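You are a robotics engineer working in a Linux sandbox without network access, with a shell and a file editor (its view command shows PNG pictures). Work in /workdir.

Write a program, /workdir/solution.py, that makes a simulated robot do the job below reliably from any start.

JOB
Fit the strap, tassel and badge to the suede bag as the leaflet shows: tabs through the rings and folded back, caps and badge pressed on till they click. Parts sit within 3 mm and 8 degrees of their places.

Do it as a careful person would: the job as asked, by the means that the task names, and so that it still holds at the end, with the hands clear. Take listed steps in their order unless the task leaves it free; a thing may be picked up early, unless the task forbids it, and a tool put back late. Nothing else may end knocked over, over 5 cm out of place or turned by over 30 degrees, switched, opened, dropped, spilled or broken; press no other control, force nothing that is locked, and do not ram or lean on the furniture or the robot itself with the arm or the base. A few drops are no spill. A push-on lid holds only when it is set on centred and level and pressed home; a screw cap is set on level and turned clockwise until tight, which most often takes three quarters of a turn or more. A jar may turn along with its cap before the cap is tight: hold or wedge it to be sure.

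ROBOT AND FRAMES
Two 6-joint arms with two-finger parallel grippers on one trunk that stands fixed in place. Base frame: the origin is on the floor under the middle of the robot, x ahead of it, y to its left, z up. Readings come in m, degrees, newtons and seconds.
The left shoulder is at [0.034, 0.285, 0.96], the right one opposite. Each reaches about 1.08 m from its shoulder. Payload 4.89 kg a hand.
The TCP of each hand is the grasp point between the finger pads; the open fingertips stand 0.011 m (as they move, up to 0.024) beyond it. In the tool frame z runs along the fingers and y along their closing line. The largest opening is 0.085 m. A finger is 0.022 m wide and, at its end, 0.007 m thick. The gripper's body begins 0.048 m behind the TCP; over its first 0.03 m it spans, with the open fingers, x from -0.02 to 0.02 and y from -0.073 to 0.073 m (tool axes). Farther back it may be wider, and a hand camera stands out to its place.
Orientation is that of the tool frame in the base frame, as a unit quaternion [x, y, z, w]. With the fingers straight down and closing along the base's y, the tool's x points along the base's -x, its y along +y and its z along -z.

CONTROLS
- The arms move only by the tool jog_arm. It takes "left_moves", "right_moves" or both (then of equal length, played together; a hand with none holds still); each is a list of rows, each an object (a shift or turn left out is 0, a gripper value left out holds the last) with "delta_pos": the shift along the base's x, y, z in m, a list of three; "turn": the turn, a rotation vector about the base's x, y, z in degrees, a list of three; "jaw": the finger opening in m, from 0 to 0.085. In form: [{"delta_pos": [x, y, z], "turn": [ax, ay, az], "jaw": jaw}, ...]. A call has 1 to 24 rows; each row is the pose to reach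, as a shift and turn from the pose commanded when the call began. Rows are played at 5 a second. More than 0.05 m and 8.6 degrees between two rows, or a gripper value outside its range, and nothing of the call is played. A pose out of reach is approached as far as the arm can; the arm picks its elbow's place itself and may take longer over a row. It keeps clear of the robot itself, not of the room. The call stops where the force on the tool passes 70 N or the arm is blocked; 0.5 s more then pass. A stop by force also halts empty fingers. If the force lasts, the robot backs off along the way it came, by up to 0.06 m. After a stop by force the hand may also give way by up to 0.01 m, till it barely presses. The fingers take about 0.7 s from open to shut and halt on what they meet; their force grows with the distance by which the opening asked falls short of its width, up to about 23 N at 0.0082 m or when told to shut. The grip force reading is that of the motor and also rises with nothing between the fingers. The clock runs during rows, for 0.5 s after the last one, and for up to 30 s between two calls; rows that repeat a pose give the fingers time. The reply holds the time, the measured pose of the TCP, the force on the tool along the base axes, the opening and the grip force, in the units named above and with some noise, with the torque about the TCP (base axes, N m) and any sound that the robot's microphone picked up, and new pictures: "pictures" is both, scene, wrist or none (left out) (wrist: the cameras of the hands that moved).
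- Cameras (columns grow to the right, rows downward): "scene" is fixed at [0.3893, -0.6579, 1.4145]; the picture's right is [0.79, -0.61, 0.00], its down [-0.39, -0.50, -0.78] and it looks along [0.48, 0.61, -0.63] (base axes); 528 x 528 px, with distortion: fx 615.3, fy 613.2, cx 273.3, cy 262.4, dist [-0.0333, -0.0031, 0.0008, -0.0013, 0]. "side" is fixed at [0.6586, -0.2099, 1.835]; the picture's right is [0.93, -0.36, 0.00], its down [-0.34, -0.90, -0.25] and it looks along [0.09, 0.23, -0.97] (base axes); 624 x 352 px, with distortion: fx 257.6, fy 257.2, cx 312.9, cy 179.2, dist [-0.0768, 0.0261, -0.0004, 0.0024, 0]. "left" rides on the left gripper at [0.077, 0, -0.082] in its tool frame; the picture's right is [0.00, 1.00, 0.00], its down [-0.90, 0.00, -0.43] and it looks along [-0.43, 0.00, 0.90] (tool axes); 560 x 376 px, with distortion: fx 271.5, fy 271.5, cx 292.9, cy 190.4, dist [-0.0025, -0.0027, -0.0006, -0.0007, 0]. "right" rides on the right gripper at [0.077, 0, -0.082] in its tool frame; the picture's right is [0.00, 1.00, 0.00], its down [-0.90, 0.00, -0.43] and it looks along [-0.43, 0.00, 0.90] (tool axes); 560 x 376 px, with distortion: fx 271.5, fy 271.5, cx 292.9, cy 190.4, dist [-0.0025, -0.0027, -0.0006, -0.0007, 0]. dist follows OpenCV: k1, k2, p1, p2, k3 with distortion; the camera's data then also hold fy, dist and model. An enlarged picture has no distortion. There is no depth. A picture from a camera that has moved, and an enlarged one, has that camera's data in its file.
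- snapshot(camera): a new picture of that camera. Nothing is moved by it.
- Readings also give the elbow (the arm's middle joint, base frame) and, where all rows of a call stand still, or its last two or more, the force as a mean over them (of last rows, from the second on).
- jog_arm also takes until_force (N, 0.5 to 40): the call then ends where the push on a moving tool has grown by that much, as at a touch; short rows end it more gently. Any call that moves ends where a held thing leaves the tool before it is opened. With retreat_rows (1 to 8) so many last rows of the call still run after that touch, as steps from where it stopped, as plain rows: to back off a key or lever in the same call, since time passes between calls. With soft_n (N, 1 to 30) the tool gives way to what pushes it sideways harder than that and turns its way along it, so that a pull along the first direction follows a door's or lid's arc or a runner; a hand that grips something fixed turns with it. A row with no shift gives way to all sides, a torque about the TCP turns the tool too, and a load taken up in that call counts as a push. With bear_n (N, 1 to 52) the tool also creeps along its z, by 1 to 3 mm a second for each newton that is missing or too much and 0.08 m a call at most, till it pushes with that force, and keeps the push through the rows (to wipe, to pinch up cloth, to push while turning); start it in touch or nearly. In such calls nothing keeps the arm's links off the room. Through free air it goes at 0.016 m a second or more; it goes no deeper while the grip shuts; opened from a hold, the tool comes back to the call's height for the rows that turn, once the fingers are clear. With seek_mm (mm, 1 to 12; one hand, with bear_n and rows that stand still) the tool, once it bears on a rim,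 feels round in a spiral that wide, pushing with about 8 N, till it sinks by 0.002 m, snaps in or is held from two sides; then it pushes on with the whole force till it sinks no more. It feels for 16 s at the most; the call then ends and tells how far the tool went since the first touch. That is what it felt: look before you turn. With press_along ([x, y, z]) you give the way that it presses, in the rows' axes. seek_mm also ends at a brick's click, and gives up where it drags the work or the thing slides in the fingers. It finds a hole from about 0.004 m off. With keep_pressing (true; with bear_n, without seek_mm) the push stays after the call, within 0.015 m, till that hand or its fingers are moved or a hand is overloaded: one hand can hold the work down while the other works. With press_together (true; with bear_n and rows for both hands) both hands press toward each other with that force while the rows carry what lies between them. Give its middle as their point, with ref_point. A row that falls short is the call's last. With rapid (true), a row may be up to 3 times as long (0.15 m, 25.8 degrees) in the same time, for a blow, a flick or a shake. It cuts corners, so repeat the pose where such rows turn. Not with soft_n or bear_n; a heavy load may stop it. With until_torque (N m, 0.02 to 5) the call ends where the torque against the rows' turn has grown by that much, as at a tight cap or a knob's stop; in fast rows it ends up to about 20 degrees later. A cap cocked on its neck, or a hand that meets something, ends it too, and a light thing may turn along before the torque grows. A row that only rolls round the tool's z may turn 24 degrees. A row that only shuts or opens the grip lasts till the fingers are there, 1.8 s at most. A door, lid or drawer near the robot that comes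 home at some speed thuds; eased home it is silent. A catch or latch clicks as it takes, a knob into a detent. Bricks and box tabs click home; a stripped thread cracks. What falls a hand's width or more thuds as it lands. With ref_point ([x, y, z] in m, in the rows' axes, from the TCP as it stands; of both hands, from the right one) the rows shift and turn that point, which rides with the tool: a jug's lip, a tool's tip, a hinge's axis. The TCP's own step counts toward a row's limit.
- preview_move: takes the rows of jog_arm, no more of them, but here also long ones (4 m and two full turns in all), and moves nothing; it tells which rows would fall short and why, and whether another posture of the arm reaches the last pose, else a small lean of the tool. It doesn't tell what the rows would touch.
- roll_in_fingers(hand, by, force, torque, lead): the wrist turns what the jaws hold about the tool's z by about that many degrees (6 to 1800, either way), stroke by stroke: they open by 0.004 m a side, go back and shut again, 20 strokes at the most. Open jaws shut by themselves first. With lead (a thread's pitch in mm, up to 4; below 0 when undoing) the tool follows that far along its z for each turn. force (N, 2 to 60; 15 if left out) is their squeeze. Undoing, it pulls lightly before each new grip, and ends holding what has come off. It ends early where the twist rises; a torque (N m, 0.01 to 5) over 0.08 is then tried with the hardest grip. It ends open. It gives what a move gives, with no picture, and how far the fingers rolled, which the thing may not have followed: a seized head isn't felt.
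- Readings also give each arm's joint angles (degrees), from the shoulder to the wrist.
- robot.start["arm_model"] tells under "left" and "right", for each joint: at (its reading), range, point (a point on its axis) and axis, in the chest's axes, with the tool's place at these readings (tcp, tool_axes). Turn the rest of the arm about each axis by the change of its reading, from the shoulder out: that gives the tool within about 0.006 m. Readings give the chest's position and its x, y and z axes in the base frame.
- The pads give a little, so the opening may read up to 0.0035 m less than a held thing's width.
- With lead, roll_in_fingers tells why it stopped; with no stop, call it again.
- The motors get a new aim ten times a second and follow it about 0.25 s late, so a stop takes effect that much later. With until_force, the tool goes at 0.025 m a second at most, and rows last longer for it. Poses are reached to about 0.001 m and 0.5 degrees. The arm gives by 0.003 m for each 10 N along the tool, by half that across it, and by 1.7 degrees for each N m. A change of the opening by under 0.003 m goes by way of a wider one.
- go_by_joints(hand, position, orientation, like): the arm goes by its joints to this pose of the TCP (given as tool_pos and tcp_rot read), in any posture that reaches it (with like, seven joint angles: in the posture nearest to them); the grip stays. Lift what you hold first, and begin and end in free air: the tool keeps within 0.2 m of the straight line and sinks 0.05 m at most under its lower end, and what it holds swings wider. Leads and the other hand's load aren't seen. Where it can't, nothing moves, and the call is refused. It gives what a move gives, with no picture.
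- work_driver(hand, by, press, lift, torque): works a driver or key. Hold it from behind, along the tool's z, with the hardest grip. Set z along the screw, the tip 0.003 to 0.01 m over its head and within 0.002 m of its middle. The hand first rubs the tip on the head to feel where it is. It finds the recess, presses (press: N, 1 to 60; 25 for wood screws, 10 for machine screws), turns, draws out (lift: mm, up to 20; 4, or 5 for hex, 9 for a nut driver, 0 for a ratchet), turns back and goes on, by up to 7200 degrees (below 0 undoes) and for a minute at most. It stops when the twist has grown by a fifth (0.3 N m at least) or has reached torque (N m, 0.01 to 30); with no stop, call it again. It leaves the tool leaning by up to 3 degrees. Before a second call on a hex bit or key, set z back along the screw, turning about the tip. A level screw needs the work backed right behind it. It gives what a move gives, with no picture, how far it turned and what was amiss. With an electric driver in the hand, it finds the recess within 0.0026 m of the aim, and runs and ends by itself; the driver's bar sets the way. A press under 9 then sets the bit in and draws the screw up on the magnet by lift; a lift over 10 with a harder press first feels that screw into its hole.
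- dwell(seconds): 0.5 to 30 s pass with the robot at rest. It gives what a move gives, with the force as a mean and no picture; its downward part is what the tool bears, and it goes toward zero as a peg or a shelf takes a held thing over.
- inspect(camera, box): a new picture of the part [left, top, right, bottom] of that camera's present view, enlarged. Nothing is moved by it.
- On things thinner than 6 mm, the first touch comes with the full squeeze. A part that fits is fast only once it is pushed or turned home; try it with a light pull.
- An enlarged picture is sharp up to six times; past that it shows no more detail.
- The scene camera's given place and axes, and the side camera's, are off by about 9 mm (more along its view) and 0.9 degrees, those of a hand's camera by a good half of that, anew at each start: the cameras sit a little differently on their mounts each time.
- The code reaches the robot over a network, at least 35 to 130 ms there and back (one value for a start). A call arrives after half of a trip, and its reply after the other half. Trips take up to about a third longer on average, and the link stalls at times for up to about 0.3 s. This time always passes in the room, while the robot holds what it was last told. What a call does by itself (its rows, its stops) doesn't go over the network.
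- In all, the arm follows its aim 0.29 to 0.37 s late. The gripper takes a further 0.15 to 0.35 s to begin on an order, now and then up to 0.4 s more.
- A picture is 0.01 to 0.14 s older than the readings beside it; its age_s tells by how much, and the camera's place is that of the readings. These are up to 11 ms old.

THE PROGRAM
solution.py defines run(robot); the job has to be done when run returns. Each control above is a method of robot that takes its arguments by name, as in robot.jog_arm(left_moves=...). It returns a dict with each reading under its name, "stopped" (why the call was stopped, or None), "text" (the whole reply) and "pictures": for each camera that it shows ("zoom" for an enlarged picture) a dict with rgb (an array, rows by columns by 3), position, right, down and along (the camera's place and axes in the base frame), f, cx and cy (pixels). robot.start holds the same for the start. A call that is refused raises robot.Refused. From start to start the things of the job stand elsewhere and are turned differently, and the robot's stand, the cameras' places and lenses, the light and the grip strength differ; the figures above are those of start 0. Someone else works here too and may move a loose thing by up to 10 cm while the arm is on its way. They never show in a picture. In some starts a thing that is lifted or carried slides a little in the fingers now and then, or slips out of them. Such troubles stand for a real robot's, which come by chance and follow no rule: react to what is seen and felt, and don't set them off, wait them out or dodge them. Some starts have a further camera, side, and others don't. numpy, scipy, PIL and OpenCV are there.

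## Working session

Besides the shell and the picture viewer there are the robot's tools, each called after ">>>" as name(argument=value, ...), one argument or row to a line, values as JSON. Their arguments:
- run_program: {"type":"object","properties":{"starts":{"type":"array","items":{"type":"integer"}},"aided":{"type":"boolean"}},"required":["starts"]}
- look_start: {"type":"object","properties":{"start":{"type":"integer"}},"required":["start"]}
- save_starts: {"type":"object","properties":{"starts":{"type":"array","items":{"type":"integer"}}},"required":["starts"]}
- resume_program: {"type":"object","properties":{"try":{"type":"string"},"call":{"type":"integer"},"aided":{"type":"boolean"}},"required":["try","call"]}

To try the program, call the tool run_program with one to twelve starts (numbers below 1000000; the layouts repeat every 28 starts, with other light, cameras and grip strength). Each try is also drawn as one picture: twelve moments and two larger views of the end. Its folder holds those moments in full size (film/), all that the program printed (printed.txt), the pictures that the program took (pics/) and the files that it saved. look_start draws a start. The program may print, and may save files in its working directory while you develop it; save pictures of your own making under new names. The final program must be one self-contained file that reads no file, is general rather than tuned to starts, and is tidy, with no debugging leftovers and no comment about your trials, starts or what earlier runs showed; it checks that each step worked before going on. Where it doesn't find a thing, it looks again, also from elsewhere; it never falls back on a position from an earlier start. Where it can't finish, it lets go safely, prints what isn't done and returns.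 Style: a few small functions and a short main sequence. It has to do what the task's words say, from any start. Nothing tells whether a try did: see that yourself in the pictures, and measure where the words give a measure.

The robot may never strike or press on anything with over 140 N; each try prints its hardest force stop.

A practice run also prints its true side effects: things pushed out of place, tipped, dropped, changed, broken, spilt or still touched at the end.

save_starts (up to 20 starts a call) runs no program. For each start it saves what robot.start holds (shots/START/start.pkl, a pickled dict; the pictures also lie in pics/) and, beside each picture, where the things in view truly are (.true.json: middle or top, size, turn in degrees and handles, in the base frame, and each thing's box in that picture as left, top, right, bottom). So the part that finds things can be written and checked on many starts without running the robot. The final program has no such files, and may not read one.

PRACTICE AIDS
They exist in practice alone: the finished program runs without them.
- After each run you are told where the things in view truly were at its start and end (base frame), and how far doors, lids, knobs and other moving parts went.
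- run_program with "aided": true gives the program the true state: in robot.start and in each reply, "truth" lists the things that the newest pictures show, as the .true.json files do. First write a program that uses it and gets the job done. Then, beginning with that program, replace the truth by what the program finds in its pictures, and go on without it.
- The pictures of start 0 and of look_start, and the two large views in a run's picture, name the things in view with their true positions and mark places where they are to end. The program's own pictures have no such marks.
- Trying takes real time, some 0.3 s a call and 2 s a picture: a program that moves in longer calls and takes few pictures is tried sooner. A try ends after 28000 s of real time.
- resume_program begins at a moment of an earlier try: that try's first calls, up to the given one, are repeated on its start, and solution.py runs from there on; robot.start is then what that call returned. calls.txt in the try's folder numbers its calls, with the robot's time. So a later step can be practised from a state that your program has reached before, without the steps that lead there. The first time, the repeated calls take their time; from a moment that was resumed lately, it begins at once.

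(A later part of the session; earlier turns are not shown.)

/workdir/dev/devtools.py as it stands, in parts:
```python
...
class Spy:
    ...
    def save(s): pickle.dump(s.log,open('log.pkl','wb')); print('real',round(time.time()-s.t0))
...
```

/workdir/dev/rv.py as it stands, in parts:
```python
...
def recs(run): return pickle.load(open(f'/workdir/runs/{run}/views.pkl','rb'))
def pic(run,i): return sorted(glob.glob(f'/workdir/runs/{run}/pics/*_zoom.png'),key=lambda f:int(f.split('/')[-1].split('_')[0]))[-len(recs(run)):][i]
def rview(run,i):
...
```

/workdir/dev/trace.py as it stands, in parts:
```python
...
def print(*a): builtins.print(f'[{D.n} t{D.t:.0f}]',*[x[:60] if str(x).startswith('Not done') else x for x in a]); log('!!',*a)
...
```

```bash
cd /workdir; cat src/i_steps.py
```

```text
# ---------------------------------------------------------------- the steps of the leaflet

def hand_for(bench, seat):
    """The hand that can stand upright over a seat."""
    return bench.body.left if min(gap(seat.pose, tab.root) for tab in STRAP_TABS) < 0.05 else bench.body.right


def over_seat(bench, hand, place, along=0.0, above=0.0):
    """The tool's pose that holds the part so far along and above its place on the bag."""
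    return bench.bag @ place @ shift(0, along, above) @ hand.load.grip


def fingertips(bench, place, along=0.0, above=0.0):
    """The tool's pose with the tips of its nearly shut fingers so far along and above a place on the bag."""
    return bench.bag @ place @ shift(0, along, above + tip_length(0.009)) @ pointing(90)


def look_down(bench, seat):
    hand = hand_for(bench, seat)
    travel(bench, hand, fingertips(bench, seat.pose, 0.02, 0.05), 0.05)
    view = hand.look(carry(bench.bag @ seat.pose, (0, -0.026, 0)), 0.16)
    track_bag(bench, view)
    return view


def press_tab(bench, seat, flat):
    """Pushes a tab back with the fingertips, half over or flat over its studs. Their height tells whether it lies flat."""
    hand, tab = hand_for(bench, seat), seat.tab
    radius = np.mean([gap(at_height(tab.root, 0), stud) for stud in tab.studs])
    way = [(0.036, tab.length + 0.01), (0.036, radius + 0.004), (0, radius)]
    way += [(-0.7 * radius, 0.6 * radius), (-radius, 0.008), (-radius, -0.003)] if flat else [(0.011 - radius, radius)]
    over, beside, *stroke = (fingertips(bench, tab.root, *point) for point in way)
    hand.move(*[over] * 4, beside, step=0.02, jaw=0.009)
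    hand.move(*stroke, step=0.004, until_force=9)
    bench.folds[tab] = 45 if not flat else 90 if gap(hand.pose, fingertips(bench, tab.root, -radius)) < 0.0035 else 70
    hand.move(raised(stroke[-1], 0.038))


def seat_error(bench, seat):
    """Looks at a hung part, after leaning over a tab that would hide it. Returns its pose in the frame of its seat."""
    view = look_down(bench, seat)
    capped = any(gap(cap.pose, stud) < 0.02 for cap in bench.filled for stud in seat.tab.studs)
    if not capped and measure_fold(bench, view, seat.tab) < 25:
        press_tab(bench, seat, flat=False)
        view = look_down(bench, seat)
    bar = inverse(seat.pose) @ seat.tab.root
    folded = bench.folds[seat.tab] > 75
    swings = turn(*grid([-2, -10], 0, np.linspace(-1, 1, 13) * (24 if folded else 60)).T)
    seeds = at_height(every(bench.bag @ seat.pose @ bar, swings, inverse(bar)), BAG_TOP + seat.pose[2, 3])
    score, pose = refit(seat.part, [view], seeds, FLAT, 0.0045)
    error = inverse(bench.bag @ seat.pose) @ pose
    if score < 0.6 * LEAST_LIKENESS or gap(error @ bar, bar) > 0.02:
        if not folded:
            bench.filled.discard(seat)
        raise Setback(f"the {seat.part.name} is not on its tab")
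    return error


def misfit(error):
    """How much of the allowed 3 mm and 8 degrees an error takes up."""
    return max(np.hypot(*error[:2, 3]) / 0.003, abs(wrapped(heading(error))) / 8)


def thread(bench, seat, hand, place):
    """Lowers a ring over its tab, and bends the tab half over so that the ring stays at its root."""
    tab = seat.tab
    if seat.part is RING:
        trailing = shift(0, 0.4, 0.12) if bench.filled else place @ shift(0, 0.18, 0.16)
        travel(bench, hand, hand.drawn_in(over_seat(bench, hand, trailing)), headroom=STRAP_HEADROOM)
    travel(bench, hand, over_seat(bench, hand, place, 0.015, tab.length + 0.02), headroom=0.012)
    view = hand.look(carry(bench.bag @ tab.root, (0, 0.02, 0.03)), 0.2)
    track_bag(bench, view)
    bench.folds[tab] = 0
    lean = np.radians(measure_fold(bench, view, tab))
    check_grip(hand, view)
    back, top = tab.length * np.sin(lean) + 0.004, tab.length * np.cos(lean)
    low = min(0.5 * tab.length, top - 0.008)
    hand.ease(over_seat(bench, hand, place, -back, top + 0.01), 0.001, until_force=5)
    way = [(-back, top + 0.002), (-low * np.tan(lean) - 0.004, low), (-low - 0.011, low), (-low, low),
           (-0.004, 0.009 if seat.part is RING else 0.004)]
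    goals = [over_seat(bench, hand, place, *point) for point in way]
    expect_arrival(hand, hand.move(*goals, step=0.005, until_force=6), goals[-1])
    hand.ease(over_seat(bench, hand, place, above=0.001), 0.0007, until_force=4)
    release(hand)
    bench.folds[tab], bench.lead = 45, (hand, (bench.bag @ place)[:3, 3])
    seat_error(bench, seat)
    bench.filled.add(seat)
    bench.lead = None


def take_hung(bench, seat, error):
    """Takes hold of a part that hangs on its tab, and returns the hand."""
    hand, pose = hand_for(bench, seat), bench.bag @ seat.pose @ error
    ways = ways_to_hold(bench, hand, seat.part, pose, seat)
    if not ways:
        raise Setback(f"the fingers cannot get at the {seat.part.name}")
    take(bench, hand, pose, ways[0][1])
    return hand


def unhang(bench, seat, error):
    """Takes a ring to lift it off its tab, which it will draw upright."""
    take_hung(bench, seat, error)
    bench.filled.remove(seat)
    bench.folds[seat.tab] = 0


def shake_out(bench, hand):
    """Lifts the whole strap by the ring in hand, and lets its far end down on bare table."""
    spot = bench.free_spots(hand, carry(bench.bag, (0, 0.36, 0)))[0]
    along = pointing(bearing(spot - hand.base), [35, 10])[:, :3, 2]
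    top, low = hand.drawn_in(hand.rolled(spot + np.outer([0.6, 0.3], UP), along, hand.roll(hand.pose)))
    travel(bench, hand, top, headroom=STRAP_HEADROOM)
    expect_arrival(hand, hand.move(low, step=0.02), low)
    bench.shakes += 1
    bench.duds.clear()


def spread_strap(bench, seat):
    """Takes the strap, as it was followed from a seat, by its middle and lays it out in an even bow."""
    hand, way = bench.body.left, -np.sign(seat.pose[0, 3])
    for offset, side in itertools.product((0, -2, 2, -4, 4), (0, 180)):
        link = bench.lay.links[len(bench.lay.links) // 2 + offset]
        start = shift(*link[:2, 3], max(link[2, 3] - 0.012, TABLE + 0.0015)) @ pointing(bearing(link[:, 1]) + side)
        goal = at_height(bench.bag @ STRAP_MIDDLE @ shift(way * offset * LINK), TABLE + 0.004) @ pointing(90 - 90 * way + side)
        start, goal = tools = raised(np.array([start, goal]), tip_length(0))
        if (link[2, 3] > TABLE - 0.01 and hand.reaches(tools).all() and np.ptp(hand.roll(tools)) < 180
                and clearance(bench.obstacles(0.004), tools, hand_hull(0.045)).min() > 0):
            travel(bench, hand, raised(start, 0.03), 0.045, 0.07)
            hand.ease(start, 0.002, until_force=3)
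            hand.set_jaw(0)
            hand.move(*raised(tools, 0.02), goal, step=0.01, until_force=4)
            release(hand, 0.03, 0.06)
            return


def tidy_strap(bench):
    """Looks at the hung strap. If it is twisted, a ring is hung anew; if it lies askew, it is spread out."""
    for seat in 2 * RING_SEATS[::-1]:
        error = seat_error(bench, seat)
        read_strap(bench, bench.body.left, bench.bag @ seat.pose @ error, [seat])
        if is_tangled(bench):
            unhang(bench, seat, error)
            let_go(bench)
            raise Astray("the hung strap is too tangled to follow")
        if abs(winding_after(bench.lay)) > 180:
            unhang(bench, seat, error)
            roll_over(bench, seat)
            thread(bench, seat, bench.body.left, seat.pose)
        elif bench.lay:
            if gap(bench.lay.links[len(bench.lay.links) // 2], bench.bag @ STRAP_MIDDLE) < 0.02:
                return
            spread_strap(bench, seat)


def hang_strap(bench):
    """Hangs both rings. A strap that is tangled, or whose second ring is not to be had, is shaken out by its first."""
    hand = bench.body.left
    try:
        while empty := [seat for seat in RING_SEATS if seat not in bench.filled]:
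            seat = fetch_ring(bench, empty)
            thread(bench, seat, hand, seat.pose)
            if len(empty) == 1:
                tidy_strap(bench)
    except Astray:
        for seat in bench.filled.intersection(RING_SEATS):
            unhang(bench, seat, seat_error(bench, seat))
            shake_out(bench, hand)
            thread(bench, seat, hand, seat.pose)
        raise


def hang(bench, seat):
    if seat.part is RING:
        hang_strap(bench)
    elif seat not in bench.filled:
        thread(bench, seat, *fetch(bench, seat))


def nudge(bench, seat, error, allowance=(0, 0, 0)):
    """Takes hold of a hung part and slides it to its seat, or beyond it by an x, y and yaw."""
    hand = take_hung(bench, seat, error)
    goal = bench.bag @ seat.pose @ shift(*allowance[:2]) @ turn(z=allowance[2] - heading(error)) @ shift(*-error[:2, 3]) @ error
    hand.ease(goal @ hand.load.grip, 0.0005, until_force=5)
    release(hand)
    bench.folds[seat.tab] = min(bench.folds[seat.tab], 85)


def fold(bench, seat):
    """Sees to it that a tab lies folded flat over its ring; a ring that is in the way is drawn into the fold."""
    hang(bench, seat)
    for number in range(7):
        if bench.folds[seat.tab] == 90:
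            return
        error = seat_error(bench, seat)
        if misfit(error) > 1.3 and number % 3 < 2:
            nudge(bench, seat, error)
        else:
            press_tab(bench, seat, flat=True)
    raise Setback("the tab does not lie flat")


def align(bench, *seats):
    """Nudges hung parts until all lie well in their places, allowing for how far each has sprung back."""
    settled, nudges, allowances = 0, 0, {}
    for seat in itertools.cycle(seats):
        error = seat_error(bench, seat)
        settled = settled + 1 if misfit(error) < min(0.55 + 0.04 * nudges, 0.85) else 0
        if settled == len(seats):
            return
        if not settled:
            if nudges == 9:
                raise Setback(f"the {seat.part.name} will not stay in its place")
            sprung, most = np.array([*error[:2, 3], wrapped(heading(error))]), np.array([0.004, 0.003, 10])
            allowances[seat] = np.clip(allowances[seat] - 0.7 * sprung, -most, most) if seat in allowances else np.zeros(3)
            nudge(bench, seat, error, allowances[seat])
            nudges += 1


def aim(bench, hand, seat, place):
    """Brings a part just over its fitting, by a picture that shows both."""
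    stand_off = shift(-0.032 if seat.part is BADGE else 0, 0, -0.018)
    hover = hand.drawn_in(over_seat(bench, hand, place, above=0.002) @ stand_off)
    travel(bench, hand, hover)
    hand.ease(hover, 0.002)
    track_bag(bench, hand.look())
    view, foot = hand.look((hand.held + bench.bag @ place)[:3, 3] / 2, 0.005 + 2 * size_of(seat.part)), at_height(seat.pose, 0)
    check_grip(hand, view)
    view.blank_out(carry(hand.held, 1.05 * seat.part.hull))
    score, pose = search(seat.fitting, [view], scattered(bench.bag @ foot, 0.0045, 0.0015), (0.01, 0.01, 0, 0, 0, 0), 0.001, 0.00015)
    if score < 0.5 * LEAST_LIKENESS:
        raise Setback(f"the place of the {seat.part.name} is not to be seen")
    bench.bag = pose @ inverse(foot)
    hand.ease(over_seat(bench, hand, place, above=0.007), 0.0004, until_force=4)


def push_home(bench, seat):
    """Presses with the fingertips on a part that sits on its fitting. Returns whether it was seen there."""
    hand = look_down(bench, seat).hand
    meant = bench.bag @ raised(seat.pose, 0.0005)
    score, pose = refit(seat.part, [hand.look(meant[:3, 3], 0.035 + size_of(seat.part))], meant, FLAT)
    if score < 0.6 * LEAST_LIKENESS or gap(pose, meant) > 0.0025:
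        return False
    over, home = (fingertips(bench, seat.pose, above=above) for above in (0.016, -0.006))
    hand.set_jaw(0.002)
    hand.ease(over, 0.001)
    hand.move(home, step=0.002, until_force=20)
    hand.move(over)
    release(hand, 0.01)
    return True


def press_on(bench, seat):
    """Sets a cap or the badge on its fitting, presses till it clicks, and pushes it right home."""
    hand, place = fetch(bench, seat)
    aim(bench, hand, seat, place)
    home, before = over_seat(bench, hand, place), len(bench.body.sounds)

    def has_taken():
        return bench.body.sounds[before:][-1:] == ["snap"]

    hand.move(raised(home, 0.006), home, step=0.001, until_force=4)
    if (hand.pose - home)[2, 3] > 0.0018 and not has_taken():
        bench.body.play({hand: [hand.pose] * 6}, bear_n=12, seek_mm=3, press_along=[0, 0, -1])
    if not has_taken():
        hand.move(raised(hand.pose, -0.008), step=0.001, until_force=15)
    release(hand, 0.01)
    bench.lead = hand, (bench.bag @ place)[:3, 3]
    push_home(bench, seat)
    if not has_taken():
        raise Setback(f"the {seat.part.name} did not click")
    bench.filled.add(seat)
    bench.lead = None


def secure(bench):
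    """If anything was heard to pop off, pushes the caps and the badge home again, and fits anew what is missing."""
    for seat in (*CAP_SEATS, BADGE_SEAT):
        if "pop" in bench.body.sounds and not push_home(bench, seat):
            bench.filled.discard(seat)
            press_on(bench, seat)


# ---------------------------------------------------------------- the whole job

def let_go(bench):
    """Puts down what the hands hold and takes them clear."""
    for hand in sorted(bench.body.hands, key=lambda hand: hand.load is not None):
        if hand.load and hand.width > hand.load.width - 0.004:
            lay_aside(bench, hand)
        elif gap(hand.pose, hand.rest) > 0.03:
            release(hand)
    park(bench, bench.body.hands)


def start_afresh(bench):
    """Frees the hands and looks round. A bag that has been shifted is laid out again, while it can still be led."""
    let_go(bench)
    if bench.laid_out and bench.folds[MIDDLE_TAB] < 25:
        lay_out_bag(bench)
    else:
        survey(bench)


def attempt(bench, name, step, *arguments):
    """Takes a step, and again after a fresh look round if it does not work out."""
    for number in range(9):
        try:
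            if number:
                start_afresh(bench)
            step(bench, *arguments)
            return True
        except (Setback, ValueError) as setback:
            print(f"{name}: {setback}")
    return False


def steps(bench):
    """The name, function and arguments of each step."""
    return [("find the bag", survey),
            *((f"gauge the {hand.side} camera", calibrate, hand) for hand in bench.body.hands),
            ("lay out the bag", lay_out_bag),
            ("hang the strap", hang_strap),
            *((f"fold the {seat.tab.name}", fold, seat) for seat in RING_SEATS),
            ("align the strap rings", align, *RING_SEATS),
            *((f"check the {seat.tab.name}", fold, seat) for seat in RING_SEATS),
            *((f"press on {seat.name}", press_on, seat) for seat in CAP_SEATS[:4]),
            ("hang the tassel", hang, TASSEL_SEAT),
            ("fold the middle tab", fold, TASSEL_SEAT),
            ("align the tassel", align, TASSEL_SEAT),
            ("check the middle tab", fold, TASSEL_SEAT),
            ("press on the cap of the middle tab", press_on, CAP_SEATS[4]),
            ("press on the badge", press_on, BADGE_SEAT),
            ("check the tassel's place", align, TASSEL_SEAT),
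            ("check the strap rings' places", align, *RING_SEATS),
            ("check the caps and the badge", secure)]


def run(robot):
    bench, not_done, stuck = Bench(robot), [], False
    for name, step, *arguments in steps(bench):
        if stuck or not attempt(bench, name, step, *arguments):
            not_done.append(name)
            stuck = stuck or step is not align
    attempt(bench, "take the hands clear", let_go)
    print("Not done: " + "; ".join(not_done) if not_done else "Strap, tassel and badge are fitted.")
```

```bash
cd /workdir/dev; cat > mont.py <<'E'
import sys
from PIL import Image, ImageDraw
run=sys.argv[1]; cols=int(sys.argv[2]); w=int(sys.argv[3]); ids=sys.argv[4:]
import glob
ims=[]
for i in ids:
    r=run
    if ':' in i: r,i=i.split(':')
    f=glob.glob(f'/workdir/runs/{r}/pics/{int(i):03d}_*.png')[0]
    im=Image.open(f).convert('RGB'); im=im.resize((w,int(w*im.height/im.width)))
    ImageDraw.Draw(im).text((3,3),f'{r[-3:]}:{i}',fill=(255,255,0)); ims.append(im)
h=max(i.height for i in ims)
M=Image.new('RGB',(cols*w,h*((len(ims)+cols-1)//cols)))
for k,im in enumerate(ims): M.paste(im,((k%cols)*w,(k//cols)*h))
M.save('/workdir/v/a.png'); print(M.size)
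E
python mont.py 033_start140 3 420 537 539 540 541 542 543 545 547 549 633 636 638; ls ../runs/033_start140/pics | grep png | sed 's/_zoom.png//' | tr '\n' ' ' | tail -c 500
```

```text
(1260, 1124)
216 219 220 222 226 227 229 230 232 233 235 244 245 257 258 269 270 272 274 276 289 290 292 293 295 305 306 317 318 328 329 330 331 333 334 336 345 346 358 359 368 369 370 372 374 382 383 394 395 405 406 408 410 411 413 424 425 427 429 430 432 434 435 437 444 451 452 454 455 457 458 460 467 474 479 481 486 488 502 507 509 510 511 513 515 516 519 528 529 531 532 533 534 535 536 537 539 540 541 542 543 545 547 549 562 563 565 567 574 575 585 586 595 596 598 600 601 603 612 613 624 625 633 636 638 
```

```bash
cd /workdir; cat src/c_things.py
```

```text
# ---------------------------------------------------------------- the things of the job

TABLE = 0.74
BOARD_TOP, RAIL_TOP, BAG_TOP = TABLE + 0.009, TABLE + 0.018, TABLE + 0.056
STUD_TOP = 0.0135


class Tab:
    """A tab of the bag. In the frame of its root it folds toward -y, and its part lies toward +y."""

    def __init__(self, name, root, length, studs):
        self.name, self.root, self.length = name, root, length
        self.studs = [at_height(root @ shift(y=-distance), 0) for distance in studs]
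        base = block((-0.0123, -0.0125, -0.0067), (0.0123, 0.0005 - length, -0.0015))
        stud = np.vstack([hoop(0.0016, STUD_TOP - 0.0012, 45, (-0.7, 1), 12), wire([(0, 0, 0.009), (0, 0, 0.012)], 0.00165, 0.001)])
        self.base = np.vstack([placed(root, base), *(placed(pose, stud) for pose in self.studs)])
        blade = block((-0.0122, -0.00135, 0), (0.0122, 0.00135, length))
        holes = [placed(shift(z=distance + 0.0003) @ turn(x=side), hoop(0.0032, 0.00135, facing=(0.4, 1), count=12))
                 for distance in studs for side in (90, -90)]
        self.shape = Shape(blade[blade[:, 2] > 0.001], *holes,
                           probes=[("suede", lacks(grid([-0.008, 0.008], 0, np.linspace(0.3, 0.9, 5) * length)))])

    def blade(self, fold):
        return self.root @ turn(x=fold)


# A hold: a frame whose y is the closing line, the width across it, and the points where the pads should bear.
Hold = namedtuple("Hold", "frame width contact")
# A kind of loose part: its look, points that enclose it, the colour it is spotted by and where that is on it,
# its poses on level ground, its holds, and the turns that leave it as it was.
Part = namedtuple("Part", "name shape hull colour heart rests holds twins")


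class Seat:
    """The place of a part on the bag: it hangs on a tab, or is pressed onto a fitting."""

    def __init__(self, name, part, pose, tab=None, fitting=None):
        self.name, self.part, self.pose, self.tab, self.fitting = name, part, pose, tab, fitting


def d_ring(bar, upto):
    arc = [(0.01685 * np.cos(a), bar + 0.0112 + 0.0167 * np.sin(a), 0) for a in np.radians(np.arange(0, upto + 1, 10))]
    side = np.array([(0.01685, bar + 0.002, 0), *arc])
    return np.vstack([wire(points, 0.0016) for points in (side, side * (-1, 1, 1), [(-0.015, bar, 0), (0.015, bar, 0)])])


def bag_shape():
    piping = [[(-0.105, y, -0.004), (0.105, y, -0.004)] for y in (0.1032, -0.1093)]
    piping += [[(side * 0.1397, -0.07, -0.004), (side * 0.152, 0.08, -0.004)] for side in (1, -1)]
    band = [line((-0.105, y, 0.0006), (0.105, y, 0.0006), pitch=0.004) for y in (-0.0647, -0.0901)]
    band += [line((side * 0.1199, -0.066, 0.0006), (side * 0.1177, -0.08, 0.0006)) for side in (1, -1)]
    plate = placed(PLATE, block(*PLATE_CORNERS))
    return Shape(*(wire(ends, 0.00155, 0.007) for ends in piping), *band, plate, *(tab.base for tab in TABS),
                 probes=[("suede", has(grid([-0.125, -0.05, -0.03, 0.03, 0.05, 0.125], np.linspace(-0.05, 0.085, 5), 0))),
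                         ("leather", has(grid(np.linspace(-0.1, 0.1, 9), -0.078, 0)),
                          *(has(carry(tab.root, grid([-0.009, 0.009], [-0.02, -0.033], -0.001))) for tab in TABS))])


def cap_shape():
    profile = [(0.007, 0, 0.002), (0.0055, 0, 0.0034), (0.003, 0, 0.0046), (0, 0, 0.005)]
    ribs = np.vstack([line(low, high, np.cross((0, 1, 0), np.subtract(high, low)), facing=(-0.1, 0.1), pitch=0.0015)
                      for low, high in zip(profile, profile[1:])])
    return Shape(hoop(0.00697, -0.005, -45, (-0.71, 1), 36), hoop(0.007, 0.002, 22, (-0.38, 1), 36),
                 hoop(0.0022, -0.005, -90, count=20), wire([(0, 0, -0.0045), (0, 0, 0.0015)], 0.007, 0.0012),
                 *(placed(turn(z=around), ribs) for around in range(0, 360, 30)),
                 probes=[("chrome", has(grid([-0.003, 0, 0.003], [-0.003, 0, 0.003], 0))), ("chrome", lacks(hoop(0.012, 0)))])


def lettering(z):
    """The straight strokes of the word on the badge."""
    stems = [((x + side, -0.0015, z), (x + side, 0.002, z)) for x in (-0.0074, -0.0036, -0.0016, 0.00375, 0.0094)
             for side in (-0.00045, 0.00045)]
    bars = [((x, y + side, z), (x + 0.003, y + side, z)) for x in (-0.001, 0.01) for y in (-0.0023, 0, 0.0023)
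            for side in (-0.0004, 0.0004)]
    return np.vstack([line(*ends, UP, facing=(0.3, 1), pitch=0.0018) for ends in stems + bars])


def patch(length, low, high):
    return grid(np.linspace(-length / 2, length / 2, 5), 0, np.linspace(low, high, 6))


FAR_TAB = Tab("right-hand tab", shift(0.09, 0.075, 0.007), 0.056, (0.021, 0.043))
NEAR_TAB = Tab("left-hand tab", shift(-0.09, 0.075, 0.007), 0.056, (0.021, 0.043))
MIDDLE_TAB = Tab("middle tab", shift(0, 0.029, 0.007) @ turn(z=180), 0.0367, (0.024,))
STRAP_TABS, TABS = (FAR_TAB, NEAR_TAB), (FAR_TAB, NEAR_TAB, MIDDLE_TAB)
PLATE, PLATE_CORNERS = shift(0.0749, -0.0369, 0), ((-0.0161, -0.0061, 0.0003), (0.0161, 0.0061, 0.0035))
PLATE_SHAPE = Shape(block(*PLATE_CORNERS, pitch=0.001), probes=[("suede", lacks(grid([-0.013, 0, 0.013], [-0.004, 0.004], 0.0035)))])
STUD_SHAPE = Shape(hoop(0.00325, 0.00835, count=30), hoop(0.0018, 0.0127, count=20),
                   wire([(0, 0, 0.0065), (0, 0, 0.012)], 0.0018, 0.0006),
                   *(line((x, -0.011, 0.00835), (x, 0.011, 0.00835), pitch=0.002) for x in (-0.0122, 0.0122)),
                   probes=[("leather", has(hoop(0.005, 0.00835)))])
BAG = bag_shape()
BAG_CORNERS = np.array([(side * x, y, 0) for side in (1, -1) for x, y in
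                        ((0.11, -0.111), (0.139, -0.092), (0.156, 0.092), (0.135, 0.12))])

RAILS = [((-0.075, y - 0.007, 0), (0.075, y + 0.007, RAIL_TOP - BOARD_TOP)) for y in (0.011, 0.0812)]
BOARD = Shape(block((-0.1, -0.1197, -0.009), (0.1, 0.1197, 0), 0.0005, 0.008), *(block(*rail, pitch=0.008) for rail in RAILS),
              probes=[("wood", has(grid(np.linspace(-0.085, 0.085, 5), np.linspace(-0.105, 0.105, 6), 0))),
                      ("wood", lacks(grid([-0.115, 0.115], [-0.08, 0, 0.08], -0.009)),
                       lacks(grid([-0.07, 0, 0.07], [-0.135, 0.135], -0.009)))])

RIVET, WIRE_HEIGHT = (0, 0.0128, 0), -0.0025
RING = Part(
    "strap ring",
    Shape(placed(shift(z=WIRE_HEIGHT), d_ring(-0.032, 40)), block((-0.0118, -0.0092, -0.0047), (0.0118, 0.033, 0.005), 0.002),
          placed(shift(*RIVET), hoop(0.0036, 0.0071, facing=(-0.05, 1), count=16)),
          probes=[("leather", has(grid([-0.009, 0.009], [-0.006, 0.003, 0.022, 0.03], 0))),
                  ("leather", lacks(grid([-0.008, 0, 0.008], [-0.016, -0.026], 0))),
                  ("leather", lacks(hoop(0.0015, 0.0066)[::3, :3] + RIVET, UP), has(hoop(0.0015, -0.005)[::3, :3] + RIVET, -UP))]),
    hull=np.vstack([grid([-0.0184, 0.0184], [-0.033, -0.02], 0), grid([-0.012, 0.012], [-0.008, 0.033], [-0.005, 0.005])]),
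    colour="leather", heart=shift(y=0.012),
    rests=shift(z=[0.005, 0.005, 0.016, 0.016, *[0.013] * 4]) @ turn(y=[0, 180, 90, -90, 45, -45, 135, -135]),
    holds=[Hold(shift(y=0.015) @ turn(z=90), 0.024, patch(0.016, -0.003, 0.004)),
           Hold(shift(y=0.02) @ turn(y=90) @ turn(z=90), 0.011, patch(0.016, -0.005, 0.005)),
           *(Hold(shift(y=0.015) @ turn(y=roll) @ turn(z=90), 0.0225, patch(0.016, -0.006, 0.006)) for roll in (42, -42))],
    twins=shift())

# The strap is a chain of links. At ease it forms a bow: so much bends, twists and curves each link, from the left-hand ring on.
LINK, STRAP_END, STRAP_MIDDLE = 0.015, shift(y=0.025), shift(0, 0.318, -0.044)
STRAP_AT_EASE = np.transpose([np.interp(np.arange(34), [0, 4, 7, 10, 23, 26, 29, 33], degrees) for degrees in
                              ([0, 0, 6, 9, 9, 6, 0, 0], [5, 9, 9, 0, 0, -9, -9, -5], [0, 0, -2, -3, -3, -2, 0, 0])])
STRAP_LINK = Shape(*(line((x, -LINK, 0), (x, 0, 0), pitch=LINK / 2) for x in (-0.012, 0.012)),
                   probes=[("strap", has(grid([-0.008, 0.008], [-0.008, 0], 0))),
                           ("grain", has(grid([-0.004, 0.004], -0.004, 0), UP)),
                           ("lining", has(grid([-0.004, 0.004], -0.004, 0), -UP))])

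TASSEL = Part(
    "tassel",
    Shape(d_ring(-0.042, 70), *(wire([(0, start, 0), (0, end, 0)], radius) for start, end, radius in
                                ((-0.015, -0.005, 0.00485), (0.002, 0.011, 0.0079), (0.013, 0.04, 0.0084))),
          placed(turn(x=-90), np.vstack([hoop(0.0079, 0.011, 0), hoop(0.0084, 0.0431, 0)])),
          probes=[("red", has(grid([-0.003, 0.003], [-0.01, 0.018, 0.025, 0.032, 0.039], 0))),
                  ("red", lacks(grid([-0.003, 0.003], [-0.03, 0.006], 0)))]),
    hull=np.vstack([grid([-0.0184, 0.0184], [-0.043, -0.03], 0), grid([-0.007, 0.007], [0, 0.043], [-0.007, 0.007])]),
    colour="red", heart=shift(y=0.027),
    rests=shift(z=[0.007, 0.012, 0.012]) @ turn(y=[0, 35, -35]),
    holds=[Hold(shift(y=0.014) @ turn(y=roll) @ turn(z=90), 0.0155, patch(0.016, -0.003, 0.003)) for roll in (0, 20, -20)],
    twins=shift())

BADGE = Part(
    "badge",
    Shape(block((-0.0189, -0.009, -0.0035), (0.0189, 0.009, 0.0038), 0.0012), lettering(0.0038),
          probes=[("brass", has(grid(np.linspace(-0.015, 0.015, 5), [-0.005, 0.005], 0.002)))]),
    hull=grid([-0.019, 0.019], [-0.009, 0.009], [-0.0035, 0.0035]),
    colour="brass", heart=shift(),
    rests=shift(z=[0.0035, 0.0035, 0.009, 0.009]) @ turn(x=[0, 180, 90, -90]),
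    holds=[Hold(shift(), 0.018, patch(0.016, -0.002, 0.003)), Hold(turn(z=90), 0.038, patch(0.008, -0.002, 0.002))],
    twins=shift())

CAP = Part(
    "cap", cap_shape(),
    hull=np.vstack([hoop(radius, z, count=12)[:, :3] for radius, z in ((0.007, -0.005), (0.007, 0.002), (0.002, 0.005))]),
    colour="chrome", heart=shift(),
    rests=shift(z=[0.005, 0.005, 0.007]) @ turn(y=[0, 180, 86]),
    holds=[*(Hold(shift(z=-0.001) @ turn(z=around), 0.0136, patch(0.003, -0.003, 0.003)) for around in range(0, 180, 15)),
           Hold(turn(x=90), 0.01, patch(0.003, -0.002, 0.002))],
    twins=turn(z=np.arange(0, 360, 10)))

RING_SEATS = [Seat(f"strap ring on the {tab.name}", RING, tab.root @ shift(0, 0.0262, -0.002), tab) for tab in STRAP_TABS]
TASSEL_SEAT = Seat("tassel", TASSEL, MIDDLE_TAB.root @ shift(0, 0.036, 0), MIDDLE_TAB)
CAP_SEATS = [Seat(f"cap {number} of the {tab.name}", CAP, raised(stud, 0.014), fitting=STUD_SHAPE)
             for tab in TABS for number, stud in enumerate(tab.studs, 1)]
BADGE_SEAT = Seat("badge", BADGE, raised(PLATE, 0.0043), fitting=PLATE_SHAPE)
```

View /workdir/v/a.png

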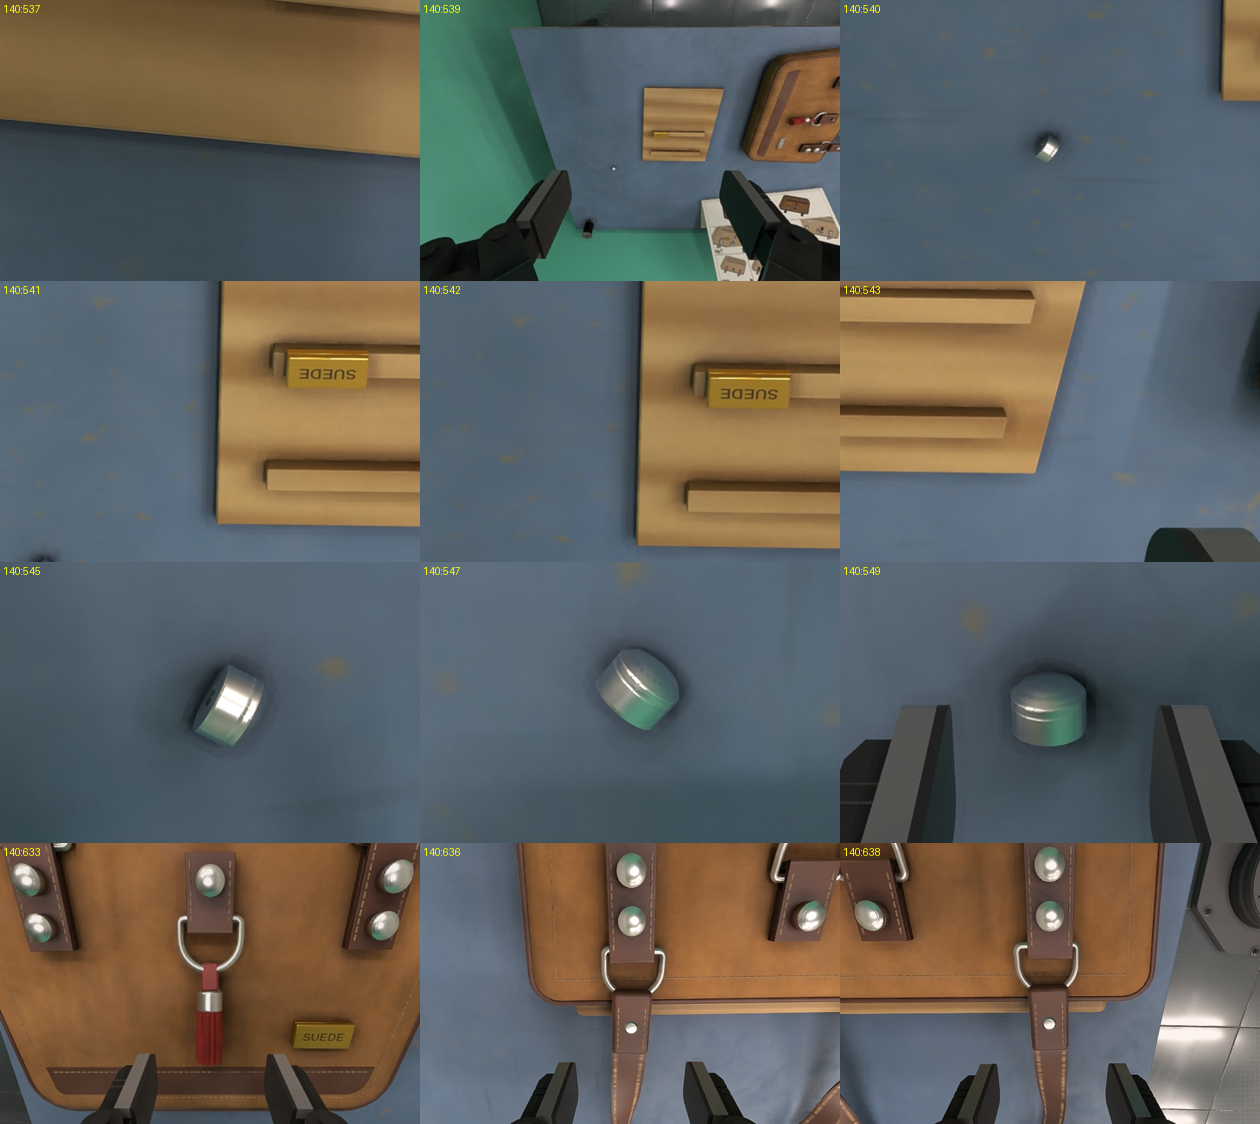

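```bash
cd /workdir/dev; for s in 139 138 136 129; do ls ../runs/033_start$s/pics | grep png | tail -3 | tr '\n' ' '; echo; done; python - <<'E'
from PIL import Image
import glob
ims=[]
for s in (140,139,138,136,129):
    f=sorted(glob.glob(f'/workdir/runs/033_start{s}/pics/*.png'))[-3]
    im=Image.open(f).convert('RGB'); print(im.size)
    W,H=im.size
    ims.append(im.crop((int(W*0.39),int(H*0.2),int(W*0.61),int(H*0.85))).resize((280,560),Image.LANCZOS))
M=Image.new('RGB',(280*5,560))
for k,im in enumerate(ims): M.paste(im,(280*k,0))
M.save('/workdir/v/a.png')
E
```

```text
498_zoom.png 501_zoom.png 504_zoom.png 
534_zoom.png 537_zoom.png 539_zoom.png 
505_zoom.png 509_zoom.png 511_zoom.png 
536_zoom.png 539_zoom.png 541_zoom.png 
(560, 375)
(560, 375)
(560, 375)
(560, 375)
(560, 375)
```

View /workdir/v/a.png

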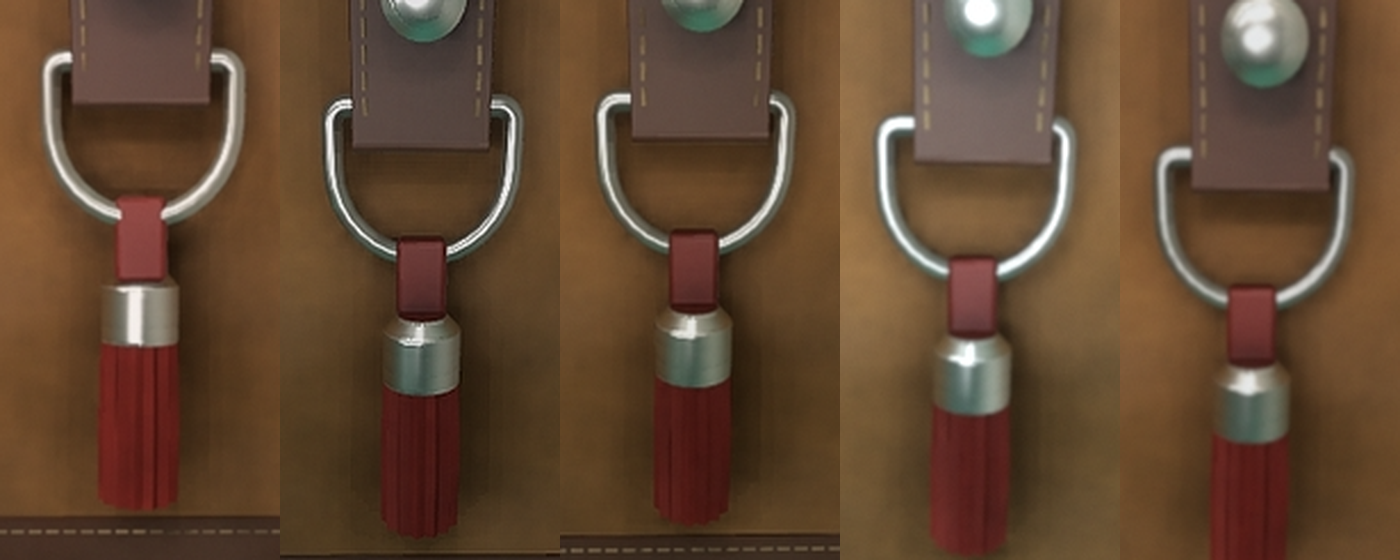

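```bash
cd /workdir/dev; python mont.py 033_start140 4 340 430 432 434 435 437 444 451 452 454 455 457 458 460 467 474 479 481 486 488 502 507 509 510 511
```

```text
(1360, 1362)
```

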